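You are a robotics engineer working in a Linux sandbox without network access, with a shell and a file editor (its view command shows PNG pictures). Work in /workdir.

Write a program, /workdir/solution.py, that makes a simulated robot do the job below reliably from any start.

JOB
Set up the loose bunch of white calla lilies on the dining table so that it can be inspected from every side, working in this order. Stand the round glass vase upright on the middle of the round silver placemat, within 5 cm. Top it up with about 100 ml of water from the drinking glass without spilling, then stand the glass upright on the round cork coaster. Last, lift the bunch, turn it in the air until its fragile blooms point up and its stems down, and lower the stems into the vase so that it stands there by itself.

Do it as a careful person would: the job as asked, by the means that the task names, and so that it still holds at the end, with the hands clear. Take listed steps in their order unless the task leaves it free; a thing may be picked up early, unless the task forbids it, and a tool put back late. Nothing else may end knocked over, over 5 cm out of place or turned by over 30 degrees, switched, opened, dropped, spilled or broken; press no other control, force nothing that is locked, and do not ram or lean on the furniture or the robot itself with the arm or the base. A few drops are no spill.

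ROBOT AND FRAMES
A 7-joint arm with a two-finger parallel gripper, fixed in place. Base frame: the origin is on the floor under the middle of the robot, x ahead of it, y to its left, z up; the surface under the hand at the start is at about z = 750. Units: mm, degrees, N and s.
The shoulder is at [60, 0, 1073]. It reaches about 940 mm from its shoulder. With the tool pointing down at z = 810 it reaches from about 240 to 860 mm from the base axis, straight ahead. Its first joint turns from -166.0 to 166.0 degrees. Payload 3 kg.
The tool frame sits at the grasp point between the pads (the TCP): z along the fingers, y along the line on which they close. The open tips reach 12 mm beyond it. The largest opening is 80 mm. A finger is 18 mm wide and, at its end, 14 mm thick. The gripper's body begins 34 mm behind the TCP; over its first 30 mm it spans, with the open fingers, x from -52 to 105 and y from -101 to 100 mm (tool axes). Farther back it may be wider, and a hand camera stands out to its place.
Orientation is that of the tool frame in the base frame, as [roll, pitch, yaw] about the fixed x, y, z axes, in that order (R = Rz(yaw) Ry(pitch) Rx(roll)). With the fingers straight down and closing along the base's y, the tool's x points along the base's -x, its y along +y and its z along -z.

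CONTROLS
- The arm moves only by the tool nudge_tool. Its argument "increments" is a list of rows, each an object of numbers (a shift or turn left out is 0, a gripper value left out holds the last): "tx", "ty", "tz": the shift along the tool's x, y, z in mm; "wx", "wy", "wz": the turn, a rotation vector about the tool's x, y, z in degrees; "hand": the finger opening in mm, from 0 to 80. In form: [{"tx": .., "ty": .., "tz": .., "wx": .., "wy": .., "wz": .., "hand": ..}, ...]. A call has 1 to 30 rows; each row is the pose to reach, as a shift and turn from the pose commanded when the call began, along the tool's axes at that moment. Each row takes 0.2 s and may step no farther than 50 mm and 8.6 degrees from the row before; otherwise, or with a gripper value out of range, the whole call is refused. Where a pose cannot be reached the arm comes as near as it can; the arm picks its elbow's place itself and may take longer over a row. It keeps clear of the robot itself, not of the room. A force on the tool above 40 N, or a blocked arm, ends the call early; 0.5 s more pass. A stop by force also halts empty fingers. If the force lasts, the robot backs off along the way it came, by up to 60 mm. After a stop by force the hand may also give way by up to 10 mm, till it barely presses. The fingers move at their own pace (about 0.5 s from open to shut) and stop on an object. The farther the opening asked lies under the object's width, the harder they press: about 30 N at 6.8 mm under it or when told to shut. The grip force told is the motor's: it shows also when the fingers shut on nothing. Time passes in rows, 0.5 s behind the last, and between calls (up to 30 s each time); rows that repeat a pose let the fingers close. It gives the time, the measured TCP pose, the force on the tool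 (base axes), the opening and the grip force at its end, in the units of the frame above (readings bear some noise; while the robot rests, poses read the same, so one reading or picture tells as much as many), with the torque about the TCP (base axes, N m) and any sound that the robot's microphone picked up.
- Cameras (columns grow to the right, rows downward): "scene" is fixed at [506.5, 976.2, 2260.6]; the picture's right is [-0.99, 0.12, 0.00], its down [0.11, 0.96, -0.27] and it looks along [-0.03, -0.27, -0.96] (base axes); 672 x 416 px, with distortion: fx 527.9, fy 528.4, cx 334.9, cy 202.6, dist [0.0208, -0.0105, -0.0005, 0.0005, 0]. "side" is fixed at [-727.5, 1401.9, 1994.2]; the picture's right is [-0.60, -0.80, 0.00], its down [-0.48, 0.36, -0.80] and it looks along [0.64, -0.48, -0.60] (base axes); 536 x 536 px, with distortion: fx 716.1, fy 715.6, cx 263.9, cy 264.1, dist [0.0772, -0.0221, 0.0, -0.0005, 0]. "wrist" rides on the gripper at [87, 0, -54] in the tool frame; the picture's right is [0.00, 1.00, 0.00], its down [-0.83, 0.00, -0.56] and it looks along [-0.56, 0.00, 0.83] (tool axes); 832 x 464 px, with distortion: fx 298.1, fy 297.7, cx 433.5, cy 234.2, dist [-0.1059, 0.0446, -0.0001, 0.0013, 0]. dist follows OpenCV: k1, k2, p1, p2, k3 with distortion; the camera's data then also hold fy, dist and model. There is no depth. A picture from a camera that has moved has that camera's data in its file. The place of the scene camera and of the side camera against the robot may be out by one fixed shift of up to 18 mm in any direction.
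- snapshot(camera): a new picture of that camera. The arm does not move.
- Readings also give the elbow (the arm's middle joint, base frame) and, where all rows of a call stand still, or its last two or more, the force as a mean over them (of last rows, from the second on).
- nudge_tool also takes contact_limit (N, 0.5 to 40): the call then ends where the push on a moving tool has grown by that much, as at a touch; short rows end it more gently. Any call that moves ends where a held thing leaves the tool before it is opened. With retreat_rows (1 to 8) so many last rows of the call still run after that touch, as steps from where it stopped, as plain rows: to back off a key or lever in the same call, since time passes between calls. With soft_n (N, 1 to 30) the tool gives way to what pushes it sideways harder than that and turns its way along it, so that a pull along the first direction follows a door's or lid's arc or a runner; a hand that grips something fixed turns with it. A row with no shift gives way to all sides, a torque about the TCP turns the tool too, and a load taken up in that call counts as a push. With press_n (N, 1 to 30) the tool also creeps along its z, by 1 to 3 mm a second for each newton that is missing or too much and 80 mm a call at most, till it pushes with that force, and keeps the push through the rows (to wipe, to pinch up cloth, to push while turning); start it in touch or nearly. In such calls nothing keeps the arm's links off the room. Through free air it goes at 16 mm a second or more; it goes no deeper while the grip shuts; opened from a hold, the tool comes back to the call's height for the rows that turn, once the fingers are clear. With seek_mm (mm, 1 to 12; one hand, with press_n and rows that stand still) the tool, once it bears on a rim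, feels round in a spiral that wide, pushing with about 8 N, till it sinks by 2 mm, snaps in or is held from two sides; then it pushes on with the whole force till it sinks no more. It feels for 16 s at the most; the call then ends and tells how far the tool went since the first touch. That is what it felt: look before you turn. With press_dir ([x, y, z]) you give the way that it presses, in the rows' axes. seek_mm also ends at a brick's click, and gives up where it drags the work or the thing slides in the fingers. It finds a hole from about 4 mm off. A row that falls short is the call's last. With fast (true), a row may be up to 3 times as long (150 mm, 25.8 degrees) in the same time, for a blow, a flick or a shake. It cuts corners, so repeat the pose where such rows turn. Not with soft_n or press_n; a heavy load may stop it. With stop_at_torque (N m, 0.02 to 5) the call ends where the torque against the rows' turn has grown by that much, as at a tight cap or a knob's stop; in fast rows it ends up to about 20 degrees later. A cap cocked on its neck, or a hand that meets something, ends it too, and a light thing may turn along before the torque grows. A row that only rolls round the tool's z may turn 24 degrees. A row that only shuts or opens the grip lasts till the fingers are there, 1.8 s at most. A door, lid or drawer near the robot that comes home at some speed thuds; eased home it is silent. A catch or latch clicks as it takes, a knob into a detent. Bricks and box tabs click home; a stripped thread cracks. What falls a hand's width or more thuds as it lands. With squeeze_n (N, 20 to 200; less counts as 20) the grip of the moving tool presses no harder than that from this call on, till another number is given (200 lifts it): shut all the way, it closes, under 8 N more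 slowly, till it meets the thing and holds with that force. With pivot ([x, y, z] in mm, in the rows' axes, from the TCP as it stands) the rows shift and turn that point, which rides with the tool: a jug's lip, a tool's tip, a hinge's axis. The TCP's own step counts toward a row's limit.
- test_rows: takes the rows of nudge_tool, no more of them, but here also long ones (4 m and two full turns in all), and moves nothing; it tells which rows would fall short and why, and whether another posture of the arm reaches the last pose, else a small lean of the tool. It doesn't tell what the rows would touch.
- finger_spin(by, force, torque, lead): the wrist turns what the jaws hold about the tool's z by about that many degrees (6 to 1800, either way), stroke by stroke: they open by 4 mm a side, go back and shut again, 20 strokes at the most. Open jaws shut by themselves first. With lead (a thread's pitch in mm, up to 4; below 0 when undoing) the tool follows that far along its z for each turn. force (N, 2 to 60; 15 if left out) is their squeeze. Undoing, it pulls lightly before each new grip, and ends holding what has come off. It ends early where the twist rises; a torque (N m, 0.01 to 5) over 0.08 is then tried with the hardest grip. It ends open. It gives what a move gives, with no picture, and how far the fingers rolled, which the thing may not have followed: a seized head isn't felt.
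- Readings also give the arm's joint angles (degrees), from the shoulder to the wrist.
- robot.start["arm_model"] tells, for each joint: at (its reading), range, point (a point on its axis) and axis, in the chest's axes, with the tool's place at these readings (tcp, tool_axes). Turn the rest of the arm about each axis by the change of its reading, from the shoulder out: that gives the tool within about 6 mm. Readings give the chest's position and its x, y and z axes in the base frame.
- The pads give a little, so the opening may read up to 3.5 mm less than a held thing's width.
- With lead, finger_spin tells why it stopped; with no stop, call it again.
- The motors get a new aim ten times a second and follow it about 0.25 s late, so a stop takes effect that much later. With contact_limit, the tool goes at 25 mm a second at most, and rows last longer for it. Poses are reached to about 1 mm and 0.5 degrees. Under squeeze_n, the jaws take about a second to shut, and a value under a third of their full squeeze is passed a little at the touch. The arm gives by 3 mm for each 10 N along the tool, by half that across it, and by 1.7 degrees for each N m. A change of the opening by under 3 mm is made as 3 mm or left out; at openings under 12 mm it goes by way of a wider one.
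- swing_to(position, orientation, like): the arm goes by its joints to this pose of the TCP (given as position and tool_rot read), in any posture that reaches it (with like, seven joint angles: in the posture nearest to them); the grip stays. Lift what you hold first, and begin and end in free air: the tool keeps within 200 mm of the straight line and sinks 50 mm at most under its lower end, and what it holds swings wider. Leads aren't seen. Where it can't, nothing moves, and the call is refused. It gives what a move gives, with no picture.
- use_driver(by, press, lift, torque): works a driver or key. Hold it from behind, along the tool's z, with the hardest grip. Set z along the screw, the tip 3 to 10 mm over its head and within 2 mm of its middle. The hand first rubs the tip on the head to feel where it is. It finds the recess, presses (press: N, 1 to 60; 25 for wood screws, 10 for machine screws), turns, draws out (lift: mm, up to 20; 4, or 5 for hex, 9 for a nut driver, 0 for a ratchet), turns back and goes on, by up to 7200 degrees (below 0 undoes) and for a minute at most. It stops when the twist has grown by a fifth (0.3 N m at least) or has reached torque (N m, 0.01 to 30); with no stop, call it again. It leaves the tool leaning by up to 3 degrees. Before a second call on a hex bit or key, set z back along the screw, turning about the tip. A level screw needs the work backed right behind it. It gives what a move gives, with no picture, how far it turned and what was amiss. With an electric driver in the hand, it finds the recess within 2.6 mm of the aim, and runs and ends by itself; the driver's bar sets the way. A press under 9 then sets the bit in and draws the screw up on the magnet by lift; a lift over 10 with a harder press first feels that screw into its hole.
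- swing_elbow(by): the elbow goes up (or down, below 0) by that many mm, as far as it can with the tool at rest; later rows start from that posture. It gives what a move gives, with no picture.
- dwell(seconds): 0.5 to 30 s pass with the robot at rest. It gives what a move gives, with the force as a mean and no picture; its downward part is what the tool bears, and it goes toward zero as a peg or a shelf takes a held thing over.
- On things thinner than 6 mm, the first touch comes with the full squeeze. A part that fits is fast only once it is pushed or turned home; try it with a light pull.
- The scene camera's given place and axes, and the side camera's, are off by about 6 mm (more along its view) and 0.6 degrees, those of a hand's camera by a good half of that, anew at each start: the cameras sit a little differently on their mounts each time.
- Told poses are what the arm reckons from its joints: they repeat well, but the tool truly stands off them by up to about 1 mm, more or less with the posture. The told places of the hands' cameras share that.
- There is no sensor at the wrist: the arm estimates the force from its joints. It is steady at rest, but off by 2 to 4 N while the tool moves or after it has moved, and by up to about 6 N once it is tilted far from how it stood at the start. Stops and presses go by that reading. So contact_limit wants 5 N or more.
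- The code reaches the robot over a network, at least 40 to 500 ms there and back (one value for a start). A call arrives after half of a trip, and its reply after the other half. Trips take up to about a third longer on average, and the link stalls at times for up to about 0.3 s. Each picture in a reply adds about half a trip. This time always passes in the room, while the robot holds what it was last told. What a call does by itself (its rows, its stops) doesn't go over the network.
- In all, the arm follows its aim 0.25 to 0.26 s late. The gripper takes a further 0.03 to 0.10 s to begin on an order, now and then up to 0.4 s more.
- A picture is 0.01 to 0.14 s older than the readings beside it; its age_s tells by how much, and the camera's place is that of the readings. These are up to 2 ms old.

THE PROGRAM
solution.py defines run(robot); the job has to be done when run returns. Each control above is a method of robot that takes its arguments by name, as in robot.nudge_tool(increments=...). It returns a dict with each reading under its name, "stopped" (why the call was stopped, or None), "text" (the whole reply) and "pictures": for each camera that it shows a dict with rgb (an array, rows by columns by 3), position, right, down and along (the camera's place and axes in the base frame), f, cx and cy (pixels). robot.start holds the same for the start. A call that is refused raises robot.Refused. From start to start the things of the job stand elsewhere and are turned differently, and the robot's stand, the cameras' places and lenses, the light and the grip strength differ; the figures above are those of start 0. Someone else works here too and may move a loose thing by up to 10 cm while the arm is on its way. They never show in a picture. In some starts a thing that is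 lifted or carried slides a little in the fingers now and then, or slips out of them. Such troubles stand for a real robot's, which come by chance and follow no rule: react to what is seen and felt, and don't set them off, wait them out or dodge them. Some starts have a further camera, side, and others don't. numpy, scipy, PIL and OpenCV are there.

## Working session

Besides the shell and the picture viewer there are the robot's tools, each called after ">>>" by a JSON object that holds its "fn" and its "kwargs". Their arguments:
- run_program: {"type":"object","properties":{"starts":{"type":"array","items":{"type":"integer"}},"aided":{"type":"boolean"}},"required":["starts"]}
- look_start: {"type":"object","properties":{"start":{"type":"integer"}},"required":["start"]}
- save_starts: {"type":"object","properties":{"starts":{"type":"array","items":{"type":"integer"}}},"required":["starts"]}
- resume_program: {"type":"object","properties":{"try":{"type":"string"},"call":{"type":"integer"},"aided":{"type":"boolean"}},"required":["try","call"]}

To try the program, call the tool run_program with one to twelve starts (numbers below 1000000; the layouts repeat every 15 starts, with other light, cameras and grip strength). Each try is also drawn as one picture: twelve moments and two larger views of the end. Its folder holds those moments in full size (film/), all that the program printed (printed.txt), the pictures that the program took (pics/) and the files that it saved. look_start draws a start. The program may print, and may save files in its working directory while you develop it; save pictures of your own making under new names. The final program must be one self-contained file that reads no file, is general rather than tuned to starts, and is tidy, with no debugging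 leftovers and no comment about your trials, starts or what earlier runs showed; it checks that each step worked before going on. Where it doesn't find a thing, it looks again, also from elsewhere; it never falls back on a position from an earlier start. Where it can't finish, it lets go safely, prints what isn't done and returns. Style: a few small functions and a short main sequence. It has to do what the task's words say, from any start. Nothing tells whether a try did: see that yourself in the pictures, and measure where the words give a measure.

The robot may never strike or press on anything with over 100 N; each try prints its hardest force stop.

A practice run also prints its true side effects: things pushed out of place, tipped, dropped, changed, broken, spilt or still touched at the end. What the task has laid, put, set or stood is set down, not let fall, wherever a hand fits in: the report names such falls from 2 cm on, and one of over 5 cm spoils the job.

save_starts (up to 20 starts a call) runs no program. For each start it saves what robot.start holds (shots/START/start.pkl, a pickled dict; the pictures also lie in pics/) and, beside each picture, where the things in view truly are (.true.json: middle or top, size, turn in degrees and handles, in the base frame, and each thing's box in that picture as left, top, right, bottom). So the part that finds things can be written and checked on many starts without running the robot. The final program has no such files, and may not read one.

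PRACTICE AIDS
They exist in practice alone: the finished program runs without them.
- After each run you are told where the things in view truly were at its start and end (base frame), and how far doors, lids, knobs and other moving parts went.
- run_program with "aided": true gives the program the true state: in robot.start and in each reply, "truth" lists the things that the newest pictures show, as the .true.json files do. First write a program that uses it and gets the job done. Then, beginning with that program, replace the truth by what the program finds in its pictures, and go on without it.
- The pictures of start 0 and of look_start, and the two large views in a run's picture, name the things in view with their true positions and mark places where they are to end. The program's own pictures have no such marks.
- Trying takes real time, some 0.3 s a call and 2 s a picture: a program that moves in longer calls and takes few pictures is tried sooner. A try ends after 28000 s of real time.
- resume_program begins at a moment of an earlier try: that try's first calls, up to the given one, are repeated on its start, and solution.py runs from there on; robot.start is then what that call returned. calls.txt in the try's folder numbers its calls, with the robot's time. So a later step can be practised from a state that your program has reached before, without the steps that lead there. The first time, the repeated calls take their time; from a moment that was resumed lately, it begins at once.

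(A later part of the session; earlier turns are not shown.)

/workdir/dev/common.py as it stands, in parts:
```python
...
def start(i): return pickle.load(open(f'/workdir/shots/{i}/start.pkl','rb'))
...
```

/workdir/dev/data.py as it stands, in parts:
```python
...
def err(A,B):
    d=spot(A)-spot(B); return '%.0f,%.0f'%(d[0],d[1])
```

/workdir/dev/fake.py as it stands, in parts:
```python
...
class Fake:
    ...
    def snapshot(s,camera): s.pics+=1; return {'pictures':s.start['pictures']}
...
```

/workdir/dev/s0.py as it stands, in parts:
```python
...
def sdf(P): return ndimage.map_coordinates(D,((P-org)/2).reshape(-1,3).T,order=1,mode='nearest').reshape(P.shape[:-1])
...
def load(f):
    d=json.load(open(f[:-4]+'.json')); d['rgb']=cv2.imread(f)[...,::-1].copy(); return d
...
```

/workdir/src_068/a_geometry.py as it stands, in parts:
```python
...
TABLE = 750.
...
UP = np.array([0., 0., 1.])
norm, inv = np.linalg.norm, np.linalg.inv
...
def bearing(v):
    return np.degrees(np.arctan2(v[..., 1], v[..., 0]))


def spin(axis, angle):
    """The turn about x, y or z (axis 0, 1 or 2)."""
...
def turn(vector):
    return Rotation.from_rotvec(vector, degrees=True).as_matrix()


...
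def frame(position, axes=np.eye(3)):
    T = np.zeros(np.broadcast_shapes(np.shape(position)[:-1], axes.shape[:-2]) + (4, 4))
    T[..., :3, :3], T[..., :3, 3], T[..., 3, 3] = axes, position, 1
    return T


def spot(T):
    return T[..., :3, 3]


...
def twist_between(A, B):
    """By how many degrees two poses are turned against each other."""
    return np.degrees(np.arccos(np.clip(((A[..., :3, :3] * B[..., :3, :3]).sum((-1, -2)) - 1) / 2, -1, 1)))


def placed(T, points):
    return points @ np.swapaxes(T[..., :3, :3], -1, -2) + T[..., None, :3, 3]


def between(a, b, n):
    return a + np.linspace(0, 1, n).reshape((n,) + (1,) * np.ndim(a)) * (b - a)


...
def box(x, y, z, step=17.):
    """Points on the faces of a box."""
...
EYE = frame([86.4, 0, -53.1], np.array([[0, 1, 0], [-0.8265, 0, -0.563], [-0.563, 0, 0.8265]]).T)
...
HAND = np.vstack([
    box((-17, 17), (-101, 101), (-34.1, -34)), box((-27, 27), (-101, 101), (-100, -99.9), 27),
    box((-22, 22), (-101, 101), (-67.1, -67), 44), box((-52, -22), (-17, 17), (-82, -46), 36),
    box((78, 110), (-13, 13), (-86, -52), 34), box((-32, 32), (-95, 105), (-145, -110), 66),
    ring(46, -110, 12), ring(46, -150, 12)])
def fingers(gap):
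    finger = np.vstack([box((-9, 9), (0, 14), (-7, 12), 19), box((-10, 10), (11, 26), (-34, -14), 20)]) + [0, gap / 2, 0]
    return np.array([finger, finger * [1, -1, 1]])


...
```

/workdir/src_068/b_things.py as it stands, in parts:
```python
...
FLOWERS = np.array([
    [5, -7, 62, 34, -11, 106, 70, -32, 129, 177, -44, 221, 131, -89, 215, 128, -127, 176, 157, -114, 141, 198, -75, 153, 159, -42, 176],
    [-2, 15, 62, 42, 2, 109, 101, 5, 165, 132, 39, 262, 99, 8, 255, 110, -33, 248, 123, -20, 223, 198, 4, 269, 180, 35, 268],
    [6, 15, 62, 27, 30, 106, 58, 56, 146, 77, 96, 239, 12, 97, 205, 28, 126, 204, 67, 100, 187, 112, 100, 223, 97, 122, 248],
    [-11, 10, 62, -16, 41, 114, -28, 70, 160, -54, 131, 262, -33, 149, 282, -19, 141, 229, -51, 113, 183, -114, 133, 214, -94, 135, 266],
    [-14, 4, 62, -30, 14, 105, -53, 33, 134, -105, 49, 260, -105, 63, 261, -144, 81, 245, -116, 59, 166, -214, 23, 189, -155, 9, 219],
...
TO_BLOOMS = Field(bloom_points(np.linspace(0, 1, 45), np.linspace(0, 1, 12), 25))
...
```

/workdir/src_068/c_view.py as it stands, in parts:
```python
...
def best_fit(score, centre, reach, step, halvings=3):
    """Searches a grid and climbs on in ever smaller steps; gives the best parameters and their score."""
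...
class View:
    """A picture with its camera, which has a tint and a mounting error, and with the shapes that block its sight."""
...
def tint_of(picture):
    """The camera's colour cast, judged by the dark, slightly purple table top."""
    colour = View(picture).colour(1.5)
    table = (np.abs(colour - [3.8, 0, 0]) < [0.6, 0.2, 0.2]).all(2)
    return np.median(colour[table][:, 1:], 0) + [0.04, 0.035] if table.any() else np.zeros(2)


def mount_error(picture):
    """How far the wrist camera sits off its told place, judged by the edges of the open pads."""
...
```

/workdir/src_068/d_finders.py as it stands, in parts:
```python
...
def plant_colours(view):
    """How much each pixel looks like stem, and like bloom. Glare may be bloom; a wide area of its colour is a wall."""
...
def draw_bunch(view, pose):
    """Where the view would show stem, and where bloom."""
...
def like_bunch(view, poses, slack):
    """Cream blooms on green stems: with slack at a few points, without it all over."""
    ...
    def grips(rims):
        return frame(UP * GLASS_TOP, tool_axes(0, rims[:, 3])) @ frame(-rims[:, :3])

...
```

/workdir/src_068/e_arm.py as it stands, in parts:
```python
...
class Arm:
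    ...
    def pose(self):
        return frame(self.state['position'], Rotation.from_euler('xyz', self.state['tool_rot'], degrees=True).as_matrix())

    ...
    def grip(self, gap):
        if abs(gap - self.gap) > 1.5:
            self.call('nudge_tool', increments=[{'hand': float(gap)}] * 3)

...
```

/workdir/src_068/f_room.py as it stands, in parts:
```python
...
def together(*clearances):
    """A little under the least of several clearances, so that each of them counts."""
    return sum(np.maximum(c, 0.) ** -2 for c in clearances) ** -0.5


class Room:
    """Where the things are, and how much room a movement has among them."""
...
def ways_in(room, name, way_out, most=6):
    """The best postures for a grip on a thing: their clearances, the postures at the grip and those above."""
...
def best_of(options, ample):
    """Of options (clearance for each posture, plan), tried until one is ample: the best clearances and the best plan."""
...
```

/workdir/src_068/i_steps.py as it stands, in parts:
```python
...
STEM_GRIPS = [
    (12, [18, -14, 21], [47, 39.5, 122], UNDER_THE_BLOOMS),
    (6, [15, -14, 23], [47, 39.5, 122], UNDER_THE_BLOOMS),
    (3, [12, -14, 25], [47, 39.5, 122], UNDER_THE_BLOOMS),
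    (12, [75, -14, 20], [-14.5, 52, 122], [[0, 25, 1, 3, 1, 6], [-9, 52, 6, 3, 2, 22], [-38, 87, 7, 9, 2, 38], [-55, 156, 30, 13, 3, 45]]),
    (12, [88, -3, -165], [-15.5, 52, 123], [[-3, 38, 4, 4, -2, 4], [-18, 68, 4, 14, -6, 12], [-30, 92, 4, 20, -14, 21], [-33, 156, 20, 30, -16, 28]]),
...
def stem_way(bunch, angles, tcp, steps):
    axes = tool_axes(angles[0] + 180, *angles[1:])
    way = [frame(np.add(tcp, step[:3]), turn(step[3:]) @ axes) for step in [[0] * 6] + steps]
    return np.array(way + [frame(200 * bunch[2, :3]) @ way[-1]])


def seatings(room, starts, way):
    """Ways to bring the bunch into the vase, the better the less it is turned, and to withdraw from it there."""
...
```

View /workdir/pics/t2.png

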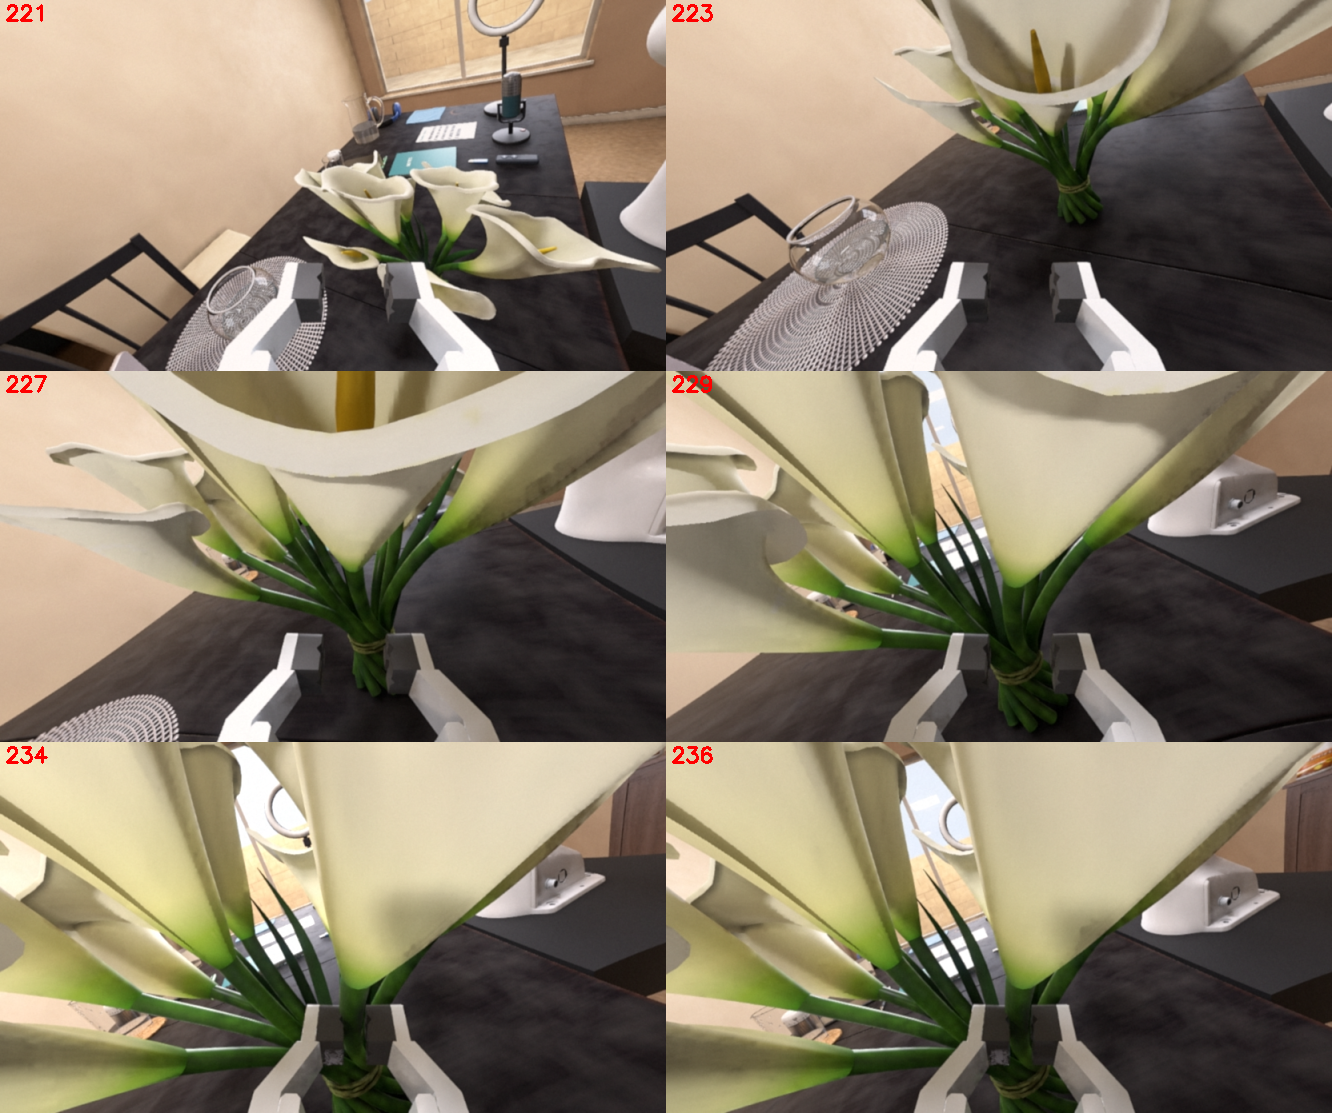

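```bash
cd /workdir && export OMP_NUM_THREADS=1 OPENBLAS_NUM_THREADS=1; cat dev/data.py; cat > dev/re777.py <<'E'
exec(open('/workdir/dev/data.py').read())
import time
run='069_start777012'
F=sorted(g for g in glob.glob(f'/workdir/runs/{run}/pics/*_wrist.png') if not os.path.basename(g).startswith('000'))
P=[load(g) for g in F[:5]]; m=np.median([mount_error(p) for p in P],0); tint=tint_of(P[0])
print(m,tint)
way=stem_way(np.eye(4),*STEM_GRIPS[3][1:]); grip=way[0]
for n in (234,236):
  for gap in (9,10,12):
    p=load(f'/workdir/runs/{run}/pics/{n}_wrist.png'); tool=View(p).pose@inv(EYE); view=View(p,tint,m,placed(tool,fingers(gap)))
    def slid_down(changes):
        return frame(np.maximum(changes[:, 3:], 0) * (UP - grip[2, 1] * grip[:3, 1])) @ grip @ frame(0 * UP, turn(changes[:, :3]))
    def anyhow(changes):
        return grip @ frame(changes[:, 3:], turn(changes[:, :3]))
    def fit(grips, *search):
        t=time.process_time()
        change, likeness = best_fit(lambda c: like_bunch(view, tool @ inv(grips(c)), 0) - 0.002 * np.abs(c[:, 3:]).sum(1), *search, 2)
        print(n,gap,change.round(1),'%.3f'%likeness,'%.1fs'%(time.process_time()-t))
        return likeness, grips(change[None])[0]
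    fit(slid_down, [0, 16, 0, 12], [0, 40, 0, 12], [4, 4, 4, 4])
    for reach in ([24,24,24],[56,80,32]): fit(anyhow, 0, reach + [0, 0, 0], [8, 8, 8, 4, 4, 4])
pc=plant_colours(view); d=draw_bunch(view,tool@inv(grip))
im=np.dstack([np.clip(pc[...,0],0,1),np.clip(-pc[...,1],0,1),np.clip(pc[...,1],0,1)])*255
im2=np.dstack([d[...,0],0*d[...,0],d[...,1]])*255
cv2.imwrite('/workdir/pics/t2.png',cv2.resize(np.hstack([im.astype(np.uint8),im2,cv2.resize(p['rgb'][...,::-1],(416,232))]),None,fx=1.2,fy=1.2))
E
python3 dev/re777.py
```

```text
exec(open('/workdir/dev/s0.py').read())
import sys,time
NAMES = {'mat': 'round placemat', 'coaster': 'cork coaster', 'vase': 'glass vase', 'glass': 'drinking glass', 'bunch': 'calla lily bunch'}
def dataset(pattern):
    out=[]
    for f in sorted(sum([glob.glob('/workdir/runs/'+p) for p in pattern.split()],[])):
        c='/tmp/cache2_'+os.path.basename(f)+'.pkl'
        if not os.path.exists(c):
            L=pickle.load(open(f+'/log.pkl','rb')); F=sorted(g for g in glob.glob(f+'/pics/*.png') if not os.path.basename(g).startswith('000'))
            if len(L)!=len(F): print('skip',f); continue
            m=np.median([mount_error(load(g)) for g,e in [(g,e) for g,e in zip(F,L) if e['camera']=='wrist' and e['gap']>79][:5]],0); tint={}
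            for g,e in zip(F,L):
                if e['camera'] not in tint: tint[e['camera']]=tint_of(load(g))
                e.update(file=g,mount=m,tint=tint[e['camera']],run=os.path.basename(f),tool=frame(e['p'],Rotation.from_euler('xyz',e['rot'],degrees=True).as_matrix()))
            pickle.dump(L,open(c,'wb'))
        out+=pickle.load(open(c,'rb'))
    return out
def view_of(e): return View(load(e['file']),e['tint'],e['mount'],placed(e['tool'],fingers(e['gap']))) if e['camera']=='wrist' else View(load(e['file']),e['tint'])
def shot(i):
    S=pickle.load(open(f'/workdir/shots/{i}/start.pkl','rb')); T={}
    for c in ('scene','side','wrist'):
        f=f'/workdir/shots/{i}/pics/000_{c}.true.json'
        for t in json.load(open(f))['things'] if os.path.exists(f) else ():
            if 'centre' in t: T[t['name']]=t
    P={k:frame(np.r_[T[n]['centre'][:2],TABLE],spin(2,T[n]['yaw'])) for k,n in NAMES.items()}; P['bunch']=P['bunch']@frame([13,-1,0])
    return S,P
def err(A,B):
    d=spot(A)-spot(B); return '%.0f,%.0f'%(d[0],d[1])
[-3.   -0.3   3.75] [-0.06644054  0.01103273]
234 9 [2. 2. 1. 0.] 0.430 0.4s
234 9 [ 0.  2.  0.  0.  1. -3.] 0.465 1.9s
234 9 [ 0.  2.  0.  0.  1. -3.] 0.465 2.7s
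234 10 [2. 2. 1. 0.] 0.430 0.4s
234 10 [ 0.  2.  0.  0.  1. -3.] 0.465 1.9s
234 10 [ 0.  2.  0.  0.  1. -3.] 0.465 2.8s
234 12 [2. 2. 1. 0.] 0.427 0.4s
234 12 [ 0.  2.  0.  0.  1. -3.] 0.461 2.0s
234 12 [ 0.  2.  0.  0.  1. -3.] 0.461 2.7s
236 9 [2. 1. 2. 0.] 0.423 0.2s
236 9 [ 0.  2.  0.  0.  2. -2.] 0.459 1.9s
236 9 [ 0.  2.  0.  0.  2. -2.] 0.459 2.8s
236 10 [2. 1. 2. 0.] 0.423 0.3s
236 10 [ 0.  2.  0.  0.  1. -2.] 0.456 2.0s
236 10 [ 0.  2.  0.  0.  1. -2.] 0.456 2.8s
236 12 [2. 1. 2. 0.] 0.420 0.3s
236 12 [ 0.  0.  2.  0.  1. -3.] 0.455 2.0s
236 12 [ 0.  0.  2.  0.  1. -3.] 0.455 2.8s
```

View /workdir/pics/t2.png

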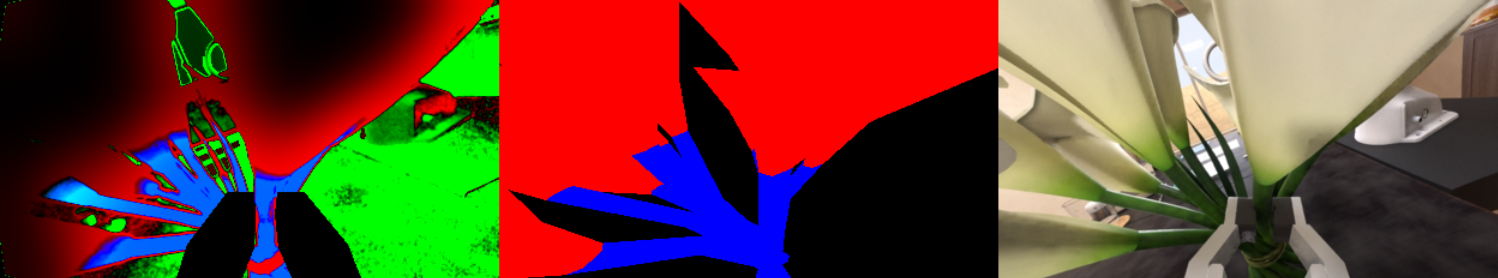

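```bash
cd /workdir && cp solution.py final_069.py && cat > solution.py <<'E'
def run(robot):
    print(robot.start['text'])
    print({k: v for k, v in robot.start.items() if k not in ('text', 'pictures', 'arm_model')})
    for camera in ('scene', 'wrist', 'scene', 'scene', 'scene'):
        print(camera, robot.snapshot(camera=camera).get('time'))
    print(robot.dwell(seconds=2)['text'])
    robot.snapshot(camera='scene')
    robot.snapshot(camera='wrist')
E
```

```text
(no output)
```

>>> {"fn": "resume_program", "kwargs": {"try": "069_start777012", "call": 202}}

```text
start 777012: the program ran to its end; ended at 373 s after 8 calls; force stops 0; side effects: lilies on the floor; picture: runs/070_start777012/film.png
truly, at the start (base frame, mm): glass vase middle [750.0, 160.0, 805.0], turned 0.0 degrees; round placemat middle [766.0, 466.0, 751.0], turned 0.0 degrees; drinking glass middle [944.0, -27.0, 805.0], turned 171.0 degrees; cork coaster middle [828.0, -59.0, 753.0], turned -165.0 degrees; calla lily bunch middle [408.0, 249.0, 903.0], turned 0.0 degrees; glass vase top [750.0, 160.0, 757.0], turned 0.0 degrees; laptop lid middle [495.0, 671.0, 872.0], turned to 101.5 degrees (shut 0.0, open 105.0)
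truly, at the end (base frame, mm): glass vase middle [753.0, 437.0, 806.0], turned 22.0 degrees; round placemat middle [766.0, 466.0, 751.0], turned 0.0 degrees; drinking glass middle [830.0, -58.0, 811.0], turned -147.0 degrees; cork coaster middle [828.0, -59.0, 753.0], turned -165.0 degrees; calla lily bunch middle [-442.0, -170.0, 115.0], turned 138.0 degrees; glass vase top [753.0, 437.0, 759.0], turned 22.0 degrees; laptop lid middle [495.0, 671.0, 872.0], turned to 101.5 degrees (shut 0.0, open 105.0)
truly, parts that move: laptop lid turns from 0 (shut) to 105 (open) degrees: 101.5 at the start, 101.5 to 101.5 on the way, 101.5 at the end; dial turns from 0 (shut) to 355 (open) degrees: 0 at the start, 0 to 0 on the way, 0 at the end; grave key slides from 0 (shut) to 2 (open) mm: -0 at the start, -0 to -0 on the way, -0 at the end; 1 key slides from 0 (shut) to 2 (open) mm: -0 at the start, -0 to -0 on the way, -0 at the end; tab key slides from 0 (shut) to 2 (open) mm: -0 at the start, -0 to -0 on the way, -0 at the end; 2 key slides from 0 (shut) to 2 (open) mm: -0 at the start, -0 to -0 on the way, -0 at the end; caps lock key slides from 0 (shut) to 2 (open) mm: -0 at the start, -0 to -0 on the way, -0 at the end; Q key slides from 0 (shut) to 2 (open) mm: -0 at the start, -0 to -0 on the way, -0 at the end
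time: 365.7
position: [404.5, 304.9, 947.0]
tool_rot: [-50.2, -63.5, 127.1]
force: [1.6, -1.0, -2.0]
moment: [0.01, 0.35, -0.12]
finger_gap: 0.0
grip_force: 26.3
joint angles: [86.6, 68.2, -42.9, 80.7, -21.7, 135.1, -31.9]
elbow: [135.1, 312.1, 1133.9]
joints allow a turn about the tool's z of: [180.0, -270.0]
chest position: [0.1, -0.2, 1073.0]
chest axes: [[1.0, 0.0, 0.0], [0.0, 1.0, 0.0001], [0.0, -0.0001, 1.0]]
stopped in row 7: the held thing left the tool; the commanded pose is now the measured one
{'stopped': 'stopped in row 7: the held thing left the tool; the commanded pose is now the measured one', 'time': 365.7, 'position': [404.5, 304.9, 947.0], 'tool_rot': [-50.2, -63.5, 127.1], 'force': [1.6, -1.0, -2.0], 'moment': [0.01, 0.35, -0.12], 'finger_gap': 0.0, 'grip_force': 26.3, 'joint angles': [86.6, 68.2, -42.9, 80.7, -21.7, 135.1, -31.9], 'elbow': [135.1, 312.1, 1133.9], "joints allow a turn about the tool's z of": [180.0, -270.0], 'chest position': [0.1, -0.2, 1073.0], 'chest axes': [[1.0, 0.0, 0.0], [0.0, 1.0, 0.0001], [0.0, -0.0001, 1.0]], 'stopped in row 7': 'the held thing left the tool; the commanded pose is now the measured one'}
scene None
wrist None
scene None
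scene None
scene None
time: 371.4
position: [404.6, 304.9, 946.6]
tool_rot: [-50.2, -63.5, 127.0]
force: [2.0, -0.8, -2.4]
mean force: [2.0, -0.86, -2.18]
moment: [-0.06, 0.32, -0.12]
finger_gap: 0.0
grip_force: 25.6
joint angles: [86.6, 68.3, -42.9, 80.6, -21.6, 135.2, -31.9]
elbow: [135.1, 312.1, 1133.9]
chest position: [0.1, -0.1, 1073.0]
chest axes: [[1.0, 0.0, 0.0], [0.0, 1.0, 0.0], [0.0, 0.0, 1.0]]
```

```bash
cd /workdir && cp final_069.py solution.py && ls runs/070_start777012/pics runs/070_start777012/film; cat runs/070_start777012/calls.txt | tail -12; python3 - <<'E'
import cv2,glob,numpy as np,os
F=sorted(glob.glob('/workdir/runs/070_start777012/pics/*.png'))
ims=[]
for f in F[:9]:
    im=cv2.resize(cv2.imread(f),(560,330),interpolation=cv2.INTER_AREA); cv2.putText(im,os.path.basename(f),(5,20),0,.7,(0,255,255),2); ims.append(im)
while len(ims)%3: ims.append(0*ims[0])
cv2.imwrite('/workdir/pics/t2.png',np.vstack([np.hstack(ims[i:i+3]) for i in range(0,len(ims),3)]))
E
```

```text
runs/070_start777012/film:
00_0s.png
01_26s.png
02_50s.png
03_70s.png
04_95s.png
05_128s.png
06_166s.png
07_209s.png
08_268s.png
09_318s.png
10_367s.png
11_373s.png

runs/070_start777012/pics:
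240_scene.json
240_scene.png
241_wrist.json
241_wrist.png
242_scene.json
242_scene.png
243_scene.json
243_scene.png
244_scene.json
244_scene.png
246_scene.json
246_scene.png
247_wrist.json
247_wrist.png
199 355.9 s snapshot
200 360.7 s nudge_tool
201 361.1 s snapshot
202 365.7 s nudge_tool
203 366.1 s snapshot
204 366.6 s snapshot
205 367.2 s snapshot
206 367.8 s snapshot
207 368.3 s snapshot
208 371.4 s dwell
209 371.8 s snapshot
210 372.3 s snapshot
```

View /workdir/pics/t2.png

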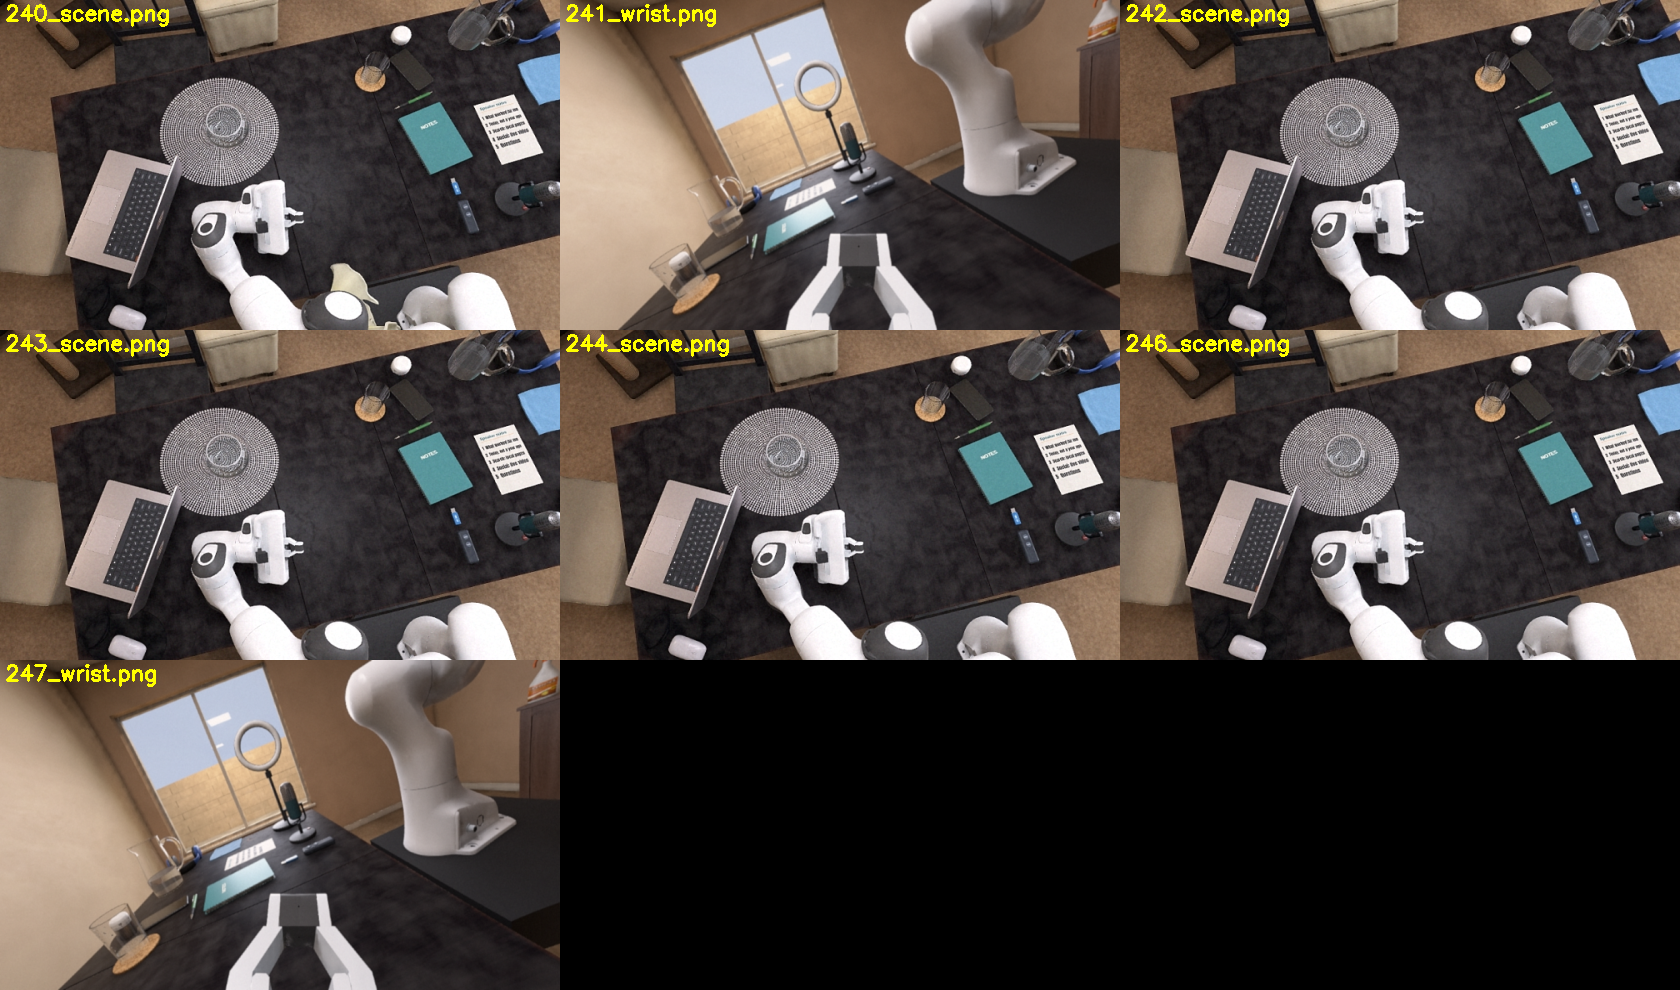

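```bash
cd /workdir && export OMP_NUM_THREADS=1 OPENBLAS_NUM_THREADS=1; cat dev/s0.py; cat > dev/griperr.py <<'E'
exec(open('/workdir/dev/data.py').read())
BOX={0:(399,842,-90),3:(399,842,-90),11:(399,842,-90),1:(349,892,-90),2:(299,842,-90),4:(299,842,-90),7:(299,842,-90),6:(349,842,-90),8:(349,842,-90),9:(349,842,-90),13:(349,842,-90),14:(249,842,-90),5:(842,-249,180),10:(842,-249,180),12:(408,249,0)}
def true_bunch(s):
    x,y,a=BOX[s%15]; return frame([x,y,TABLE],spin(2,np.array(float(a))))@frame([13,-1,0])
def tool_of(f):
    j=json.load(open(f[:-3]+'json')); return frame(j['position'],np.array([j['right'],j['down'],j['along']]).T)@inv(EYE)
if __name__=='__main__':
  for d in sorted(sum([glob.glob(f'/workdir/runs/{r}_start*') for r in sys.argv[1].split(',')],[])):
    s=int(d.split('start')[1]); B=true_bunch(s)
    for f in sorted(glob.glob(d+'/pics/*_wrist.png')):
        g=inv(B)@tool_of(f); hit=None
        for k,G in enumerate(STEM_GRIPS):
            w=stem_way(np.eye(4),*G[1:])[0]
            if norm(spot(g)-spot(w))<14 and twist_between(g,w)<12 and (hit is None or twist_between(g,w)<hit[1]): hit=(k,twist_between(g,w),spot(inv(w)@g))
        if hit:
            print(os.path.basename(d),'layout',s%15,os.path.basename(f),'grip',hit[0],'twist %.1f'%hit[1],'err(tool xyz)',hit[2].round(1)); break
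E
python3 dev/griperr.py 065,068,069
```

```text
import glob
for f in sorted(glob.glob('/workdir/src/[a-y]_*.py')): exec(open(f).read())
warnings.simplefilter('ignore')
D=np.load('/workdir/dev/D3.npy').astype('f'); org=np.array([-300,-250,-60.])
def sdf(P): return ndimage.map_coordinates(D,((P-org)/2).reshape(-1,3).T,order=1,mode='nearest').reshape(P.shape[:-1])
def tile(ims,cols):
    h=max(i.shape[0] for i in ims); w=max(i.shape[1] for i in ims)
    M=np.zeros((((len(ims)+cols-1)//cols)*h,cols*w,3),np.uint8)
    for k,i in enumerate(ims):
        r,c=divmod(k,cols); M[r*h:r*h+i.shape[0],c*w:c*w+i.shape[1]]=i if i.ndim==3 else i[...,None]
    return M
import json,pickle,os
def load(f):
    d=json.load(open(f[:-4]+'.json')); d['rgb']=cv2.imread(f)[...,::-1].copy(); return d
def run_views(folder):
    L=pickle.load(open(folder+'/log.pkl','rb')); F=sorted(f for f in glob.glob(folder+'/pics/*.png') if not os.path.basename(f).startswith('000'))
    assert len(L)==len(F),(len(L),len(F))
    P=[load(f) for f in F]; errs=[mount_error(p) for p,e in zip(P,L) if e['camera']=='wrist' and e['gap']>79][:5]; m=np.median(errs,0)
    for f,p,e in zip(F,P,L):
        e['file']=f; e['view']=View(p,m if e['camera']=='wrist' else (0,0,0)); e['tool']=frame(e['p'],Rotation.from_euler('xyz',e['rot'],degrees=True).as_matrix()); e['picture']=p
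    return L
def true_of(e,name):
    t=e['truth'][name]; T=frame(np.r_[t['centre'][:2],TABLE if name not in('vase','glass') else t['foot_top_z'][0]],spin(2,t['yaw']))
    return T@frame([13,-1,0]) if name=='bunch' else T
def draw(im,view,P,col,closed=False,s=1):
    uv=view.project(P)*s
    if (uv>-3000).all(): cv2.polylines(im,[np.int32(uv*8)],closed,col,1,cv2.LINE_AA,3)
065_start104 layout 14 226_wrist.png grip 0 twist 1.1 err(tool xyz) [-1.9 -0.8  1. ]
065_start147 layout 12 220_wrist.png grip 3 twist 0.8 err(tool xyz) [ 1.1 -0.9 -4.2]
065_start90 layout 0 231_wrist.png grip 0 twist 0.9 err(tool xyz) [ 1.1  2.  -3.2]
065_start91 layout 1 232_wrist.png grip 0 twist 0.9 err(tool xyz) [ 1.3  1.9 -0.3]
065_start92 layout 2 256_wrist.png grip 0 twist 0.6 err(tool xyz) [-1.7 -1.4  2.4]
065_start93 layout 3 233_wrist.png grip 0 twist 0.8 err(tool xyz) [ 0.1 -1.  -1.8]
065_start94 layout 4 228_wrist.png grip 0 twist 0.8 err(tool xyz) [-1.7 -1.6  0.8]
065_start95 layout 5 226_wrist.png grip 0 twist 1.3 err(tool xyz) [ 1.   2.4 -0.9]
065_start96 layout 6 241_wrist.png grip 0 twist 0.7 err(tool xyz) [-0.2  0.8 -0.2]
065_start97 layout 7 246_wrist.png grip 0 twist 1.0 err(tool xyz) [ 0.1  1.  -2. ]
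065_start98 layout 8 220_wrist.png grip 0 twist 0.7 err(tool xyz) [0.7 1.4 0.2]
065_start99 layout 9 268_wrist.png grip 0 twist 0.0 err(tool xyz) [ 0.6 -0.1 -2.1]
068_start100 layout 10 235_wrist.png grip 0 twist 1.2 err(tool xyz) [ 0.1  0.6 -1.1]
068_start101 layout 11 199_wrist.png grip 0 twist 0.8 err(tool xyz) [-0.2  1.3  0.2]
068_start103 layout 13 243_wrist.png grip 0 twist 0.8 err(tool xyz) [-0.2  2.3 -0.4]
068_start105 layout 0 232_wrist.png grip 0 twist 0.7 err(tool xyz) [-0.4 -1.  -0.2]
068_start106 layout 1 206_wrist.png grip 0 twist 0.5 err(tool xyz) [-0.4  0.7  1. ]
068_start107 layout 2 211_wrist.png grip 0 twist 0.9 err(tool xyz) [ 0.3 -1.7 -2.9]
068_start108 layout 3 228_wrist.png grip 1 twist 0.6 err(tool xyz) [-0.4  0.1  0.1]
068_start109 layout 4 235_wrist.png grip 6 twist 1.1 err(tool xyz) [-0.9  0.1 -6.8]
068_start110 layout 5 221_wrist.png grip 1 twist 0.9 err(tool xyz) [ 1.8  1.2 -2.7]
068_start111 layout 6 230_wrist.png grip 0 twist 0.5 err(tool xyz) [ 0.5  0.3 -1.4]
068_start112 layout 7 233_wrist.png grip 0 twist 0.8 err(tool xyz) [-1.9 -2.5  1.2]
068_start162 layout 12 217_wrist.png grip 3 twist 2.0 err(tool xyz) [ 0.4 -1.1 -3.7]
069_start1003 layout 13 237_wrist.png grip 0 twist 0.8 err(tool xyz) [ 1.4  2.1 -4.3]
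069_start123456 layout 6 234_wrist.png grip 0 twist 0.6 err(tool xyz) [ 1.1  0.4 -3.6]
069_start2017 layout 7 236_wrist.png grip 1 twist 0.6 err(tool xyz) [-0.5 -0.   0.3]
069_start250001 layout 11 200_wrist.png grip 1 twist 1.0 err(tool xyz) [-2.1 -1.3  0.6]
069_start30421 layout 1 233_wrist.png grip 0 twist 0.4 err(tool xyz) [-0.7 -1.7  1.6]
069_start314159 layout 14 261_wrist.png grip 0 twist 0.8 err(tool xyz) [ 0.3  0.6 -0.7]
069_start500000 layout 5 230_wrist.png grip 0 twist 0.9 err(tool xyz) [ 1.6  2.4 -1. ]
069_start654321 layout 6 231_wrist.png grip 0 twist 0.5 err(tool xyz) [ 0.7 -2.  -2.9]
069_start777012 layout 12 234_wrist.png grip 3 twist 1.5 err(tool xyz) [ 2.7  1.8 -5.8]
069_start77777 layout 2 246_wrist.png grip 0 twist 0.3 err(tool xyz) [ 0.1  1.3 -0.5]
069_start888888 layout 3 243_wrist.png grip 0 twist 0.7 err(tool xyz) [-0.7  0.9  0.1]
069_start999999 layout 9 238_wrist.png grip 0 twist 0.5 err(tool xyz) [-0.7 -1.6 -1.5]
```

```bash
cd /workdir && export OMP_NUM_THREADS=1 OPENBLAS_NUM_THREADS=1; ls runs | sed 's/_start.*//' | uniq -c | tail -22 | tr '\n' ' '; echo; python3 dev/griperr.py 050,051,052,053,054,055,056,057,058,059,060,061,062,063,064 | awk '$6!=0' ; cat > dev/depth.py <<'E'
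exec(open('/workdir/dev/data.py').read())
def dense_fingers(gap):
    f=np.vstack([box((-9,9),(0,14),(-7,12),2.),box((-10,10),(11,26),(-34,-14),3.)])+[0,gap/2,0]
    return np.vstack([f,f*[1,-1,1]])
def seg(P,a,b):
    t=np.clip((P-a)@(b-a)/((b-a)@(b-a)),0,1); return norm(P-a-t[:,None]*(b-a),axis=1)
for k,G in enumerate(STEM_GRIPS):
    w=stem_way(np.eye(4),*G[1:])[0]; fl=2 if G[2][0]>0 else 3
    S=placed(inv(w),between(FLOWERS[fl,1],FLOWERS[fl,2],200)); cross=[S[np.abs(S[:,0]-x).argmin()].round(1) for x in (-9,0,9)]
    print('grip',k,'stem in tool frame',*cross)
    for d in (-4,0,2,4,6,8):
        T=w@frame([0,0,d]); out=[]
        for gap in (26,10):
            P=placed(T,dense_fingers(gap))
            out.append(min(min(seg(P,F[0],F[1]).min(),seg(P,F[1],F[2]).min()) for i,F in enumerate(FLOWERS) if i!=fl)-6.5); out.append(TO_BLOOMS(P).min())
        P=placed(T,dense_fingers(26))
        print('   d',d,'open: other stems %.1f blooms %.1f | shut: %.1f %.1f'%tuple(out),'| sdf open %.1f'%sdf(P).min(),'| hand-blooms %.1f sdf %.1f'%(TO_BLOOMS(placed(T,HAND)).min(),sdf(placed(T,HAND)).min()))
E
python3 dev/depth.py
```

```text
      1 049       1 050       1 051       1 052       1 053      12 054      12 055       1 056       1 057       1 058       1 059       1 060       1 061      12 062       1 063       1 064      12 065       1 066       1 067      12 068      12 069       1 070 
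054_start72 layout 12 228_wrist.png grip 3 twist 0.8 err(tool xyz) [ 2.8  3.2 -3.1]
055_start102 layout 12 280_wrist.png grip 3 twist 1.5 err(tool xyz) [ 1.7 -0.4 -4.3]
055_start117 layout 12 202_wrist.png grip 3 twist 0.9 err(tool xyz) [ 1.3  1.6 -3.9]
055_start87 layout 12 217_wrist.png grip 3 twist 1.2 err(tool xyz) [-0.6 -0.5 -1.1]
062_start132 layout 12 290_wrist.png grip 3 twist 2.0 err(tool xyz) [ 1.2  1.2 -1.3]
grip 0 stem in tool frame [-8.9  4.1 11.3] [-0.1  3.6  6.6] [9.  3.  1.7]
   d -4 open: other stems 3.0 blooms 19.0 | shut: 9.6 16.4 | sdf open 2.9 | hand-blooms 4.2 sdf 1.6
   d 0 open: other stems 2.1 blooms 19.0 | shut: 7.9 16.4 | sdf open 1.2 | hand-blooms 3.0 sdf -0.3
   d 2 open: other stems 0.8 blooms 19.0 | shut: 6.6 16.4 | sdf open 0.3 | hand-blooms 0.0 sdf -0.9
   d 4 open: other stems -0.6 blooms 19.0 | shut: 5.2 17.2 | sdf open -0.7 | hand-blooms 0.0 sdf -2.1
   d 6 open: other stems -1.9 blooms 20.1 | shut: 3.9 17.2 | sdf open -1.9 | hand-blooms 0.0 sdf -3.3
   d 8 open: other stems -3.4 blooms 21.4 | shut: 2.5 18.5 | sdf open -3.3 | hand-blooms 0.0 sdf -4.5
grip 1 stem in tool frame [-9.   3.8 11.3] [-0.1  3.3  6.7] [9.  2.7 2. ]
   d -4 open: other stems 3.1 blooms 19.0 | shut: 9.0 16.4 | sdf open 2.2 | hand-blooms 3.0 sdf -1.3
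   d 0 open: other stems 0.4 blooms 19.0 | shut: 6.3 16.4 | sdf open 0.2 | hand-blooms 0.0 sdf -2.8
   d 2 open: other stems -0.9 blooms 19.0 | shut: 5.0 16.4 | sdf open -1.0 | hand-blooms 0.0 sdf -4.3
   d 4 open: other stems -2.3 blooms 19.0 | shut: 3.7 17.2 | sdf open -2.2 | hand-blooms 0.0 sdf -5.1
   d 6 open: other stems -3.6 blooms 20.1 | shut: 2.3 17.2 | sdf open -3.4 | hand-blooms 0.0 sdf -5.2
   d 8 open: other stems -4.9 blooms 20.3 | shut: 1.1 18.5 | sdf open -4.6 | hand-blooms 0.0 sdf -6.0
grip 2 stem in tool frame [-8.9  3.4 11.1] [0.1 2.9 6.7] [9.  2.4 2.3]
   d -4 open: other stems 1.3 blooms 19.0 | shut: 7.3 17.2 | sdf open 0.7 | hand-blooms 0.0 sdf -4.3
   d 0 open: other stems -1.3 blooms 19.0 | shut: 4.7 17.2 | sdf open -1.3 | hand-blooms 0.0 sdf -6.4
   d 2 open: other stems -2.7 blooms 19.0 | shut: 3.4 16.4 | sdf open -2.5 | hand-blooms 0.0 sdf -7.5
   d 4 open: other stems -3.8 blooms 20.1 | shut: 2.1 16.4 | sdf open -3.7 | hand-blooms 0.0 sdf -8.4
   d 6 open: other stems -5.3 blooms 20.1 | shut: 0.9 18.5 | sdf open -5.0 | hand-blooms 0.0 sdf -9.3
   d 8 open: other stems -5.6 blooms 20.1 | shut: 0.1 18.5 | sdf open -4.8 | hand-blooms 0.0 sdf -10.5
grip 3 stem in tool frame [-8.9  2.3  8.4] [0.1 2.4 6.3] [9.  2.5 4.1]
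   d -4 open: other stems 15.0 blooms 18.5 | shut: 17.8 21.4 | sdf open 4.0 | hand-blooms 7.3 sdf 6.8
   d 0 open: other stems 12.6 blooms 13.7 | shut: 14.0 18.5 | sdf open 4.0 | hand-blooms 5.2 sdf 3.5
   d 2 open: other stems 10.6 blooms 12.4 | shut: 12.1 17.5 | sdf open 4.0 | hand-blooms 4.2 sdf 1.8
   d 4 open: other stems 8.6 blooms 11.2 | shut: 10.2 15.0 | sdf open 3.9 | hand-blooms 3.0 sdf 0.5
   d 6 open: other stems 6.6 blooms 9.0 | shut: 8.3 13.4 | sdf open 3.9 | hand-blooms 0.0 sdf -1.4
   d 8 open: other stems 4.6 blooms 7.3 | shut: 6.4 12.4 | sdf open 3.1 | hand-blooms 0.0 sdf -2.8
grip 4 stem in tool frame [-9.1 -2.7  0.8] [ 0.1 -2.6  5.7] [ 9.  -2.6 10.4]
   d -4 open: other stems 10.0 blooms 13.1 | shut: 13.3 17.5 | sdf open 3.7 | hand-blooms 9.5 sdf 7.3
   d 0 open: other stems 6.4 blooms 11.2 | shut: 10.1 16.2 | sdf open 3.7 | hand-blooms 8.5 sdf 5.3
   d 2 open: other stems 4.5 blooms 9.9 | shut: 8.6 15.3 | sdf open 3.7 | hand-blooms 6.7 sdf 4.3
   d 4 open: other stems 2.7 blooms 9.9 | shut: 7.1 15.3 | sdf open 2.6 | hand-blooms 6.7 sdf 3.2
   d 6 open: other stems 0.9 blooms 6.7 | shut: 5.8 15.0 | sdf open 1.5 | hand-blooms 6.0 sdf 2.5
   d 8 open: other stems -0.9 blooms 6.7 | shut: 4.4 15.0 | sdf open -0.1 | hand-blooms 4.2 sdf 2.5
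grip 5 stem in tool frame [-9.  -2.9 -1.3] [ 0.  -3.5  6.6] [ 8.9 -4.1 14.2]
   d -4 open: other stems 2.7 blooms 15.3 | shut: 9.7 15.0 | sdf open 2.6 | hand-blooms 9.5 sdf 6.2
   d 0 open: other stems 2.5 blooms 16.2 | shut: 8.9 15.3 | sdf open 2.3 | hand-blooms 4.2 sdf 3.5
   d 2 open: other stems 2.5 blooms 17.5 | shut: 8.7 15.3 | sdf open 2.3 | hand-blooms 4.2 sdf 2.5
   d 4 open: other stems 2.3 blooms 17.5 | shut: 8.1 15.6 | sdf open 1.3 | hand-blooms 3.0 sdf 1.4
   d 6 open: other stems 1.1 blooms 19.2 | shut: 6.1 15.3 | sdf open 0.4 | hand-blooms 4.2 sdf 0.8
   d 8 open: other stems -0.2 blooms 19.4 | shut: 4.1 15.3 | sdf open -0.7 | hand-blooms 3.0 sdf -0.2
grip 6 stem in tool frame [-9.  -2.7 -2. ] [ 0.  -3.4  5.4] [ 9.1 -4.1 12.8]
   d -4 open: other stems 7.8 blooms 17.0 | shut: 13.4 14.7 | sdf open 5.0 | hand-blooms 12.4 sdf 6.8
   d 0 open: other stems 4.9 blooms 17.0 | shut: 10.5 14.7 | sdf open 5.0 | hand-blooms 9.0 sdf 4.8
   d 2 open: other stems 3.5 blooms 17.0 | shut: 9.1 14.7 | sdf open 3.6 | hand-blooms 7.3 sdf 3.7
   d 4 open: other stems 2.1 blooms 17.2 | shut: 7.8 15.3 | sdf open 2.1 | hand-blooms 7.3 sdf 2.5
   d 6 open: other stems 0.6 blooms 19.4 | shut: 6.5 15.3 | sdf open 0.6 | hand-blooms 3.0 sdf 1.9
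   d 8 open: other stems -0.8 blooms 20.1 | shut: 5.4 14.7 | sdf open -0.8 | hand-blooms 3.0 sdf 1.3
grip 7 stem in tool frame [-9.  -2.  -3.5] [-0.1 -2.   1.1] [ 8.9 -2.   5.7]
   d -4 open: other stems -0.3 blooms 3.0 | shut: 7.1 9.5 | sdf open -0.5 | hand-blooms 3.0 sdf 2.7
   d 0 open: other stems -0.3 blooms 0.0 | shut: 4.3 6.0 | sdf open -0.5 | hand-blooms 3.0 sdf 0.7
   d 2 open: other stems -1.7 blooms 0.0 | shut: 3.1 6.0 | sdf open -0.5 | hand-blooms 3.0 sdf -0.3
   d 4 open: other stems -3.5 blooms 0.0 | shut: 2.2 4.2 | sdf open -0.5 | hand-blooms 3.0 sdf -0.9
   d 6 open: other stems -5.1 blooms 0.0 | shut: 1.4 4.2 | sdf open -1.9 | hand-blooms 0.0 sdf -1.9
   d 8 open: other stems -6.3 blooms 0.0 | shut: 0.5 4.2 | sdf open -3.7 | hand-blooms 0.0 sdf -2.7
```

```bash
cd /workdir && export OMP_NUM_THREADS=1 OPENBLAS_NUM_THREADS=1; cat > dev/plan12.py <<'E'
exec(open('/workdir/dev/data.py').read())
rng=np.random.default_rng(0)
for vx,vy in ((762,436),(753,437),(745,441),(770,433),(757,432)):
    B=frame([408,249,TABLE])@frame([13,-1,0]); B=frame(np.r_[rng.normal(size=2)*2+[0,3],0])@B
    things={'mat':frame([766,466,TABLE]),'coaster':frame([828,-59,TABLE]),'glass':frame([828,-59,TABLE+6]),'vase':frame([vx,vy,TABLE+2]),'bunch':B}
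    room=Room(np.array([690.,160,0]),things,[lambda p: 500+0*p[...,0]])
    out=[]
    for tcp in ([-14.5,52,122],[-15.5,48.5,122.5],[-15.5,48.5,123]):
        G=STEM_GRIPS[3]; way=stem_way(B,G[1],tcp,G[3])
        coming,at,above=ways_in(room,'bunch',B@way)
        c,carry=best_of(seatings(room,at,way),20)
        out.append('come %.1f seat %.1f all %.1f yaw %.0f'%(coming.max(),c.max(),(2*together(12,coming,c)).max(),bearing(carry[-1][:3,0])))
    print((vx,vy),' | '.join(out))
E
time python3 dev/plan12.py
```

```text
(762, 436) come 12.1 seat 3.4 all 6.3 yaw 70 | come 12.6 seat 2.3 all 4.4 yaw 65 | come 13.0 seat 2.4 all 4.5 yaw 65
(753, 437) come 12.1 seat 3.8 all 7.0 yaw 65 | come 12.6 seat 2.4 all 4.7 yaw 65 | come 13.0 seat 2.5 all 4.8 yaw 65
(745, 441) come 12.1 seat 3.9 all 7.1 yaw 65 | come 12.6 seat 2.4 all 4.7 yaw 65 | come 13.0 seat 2.5 all 4.8 yaw 65
(770, 433) come 12.1 seat 3.4 all 6.4 yaw 70 | come 12.5 seat 2.2 all 4.3 yaw 70 | come 12.9 seat 2.3 all 4.4 yaw 70
(757, 432) come 12.2 seat 3.8 all 7.0 yaw 65 | come 12.7 seat 2.4 all 4.6 yaw 65 | come 13.1 seat 2.5 all 4.7 yaw 65
real	0m15.422s
user	0m15.222s
sys	0m0.184s
```

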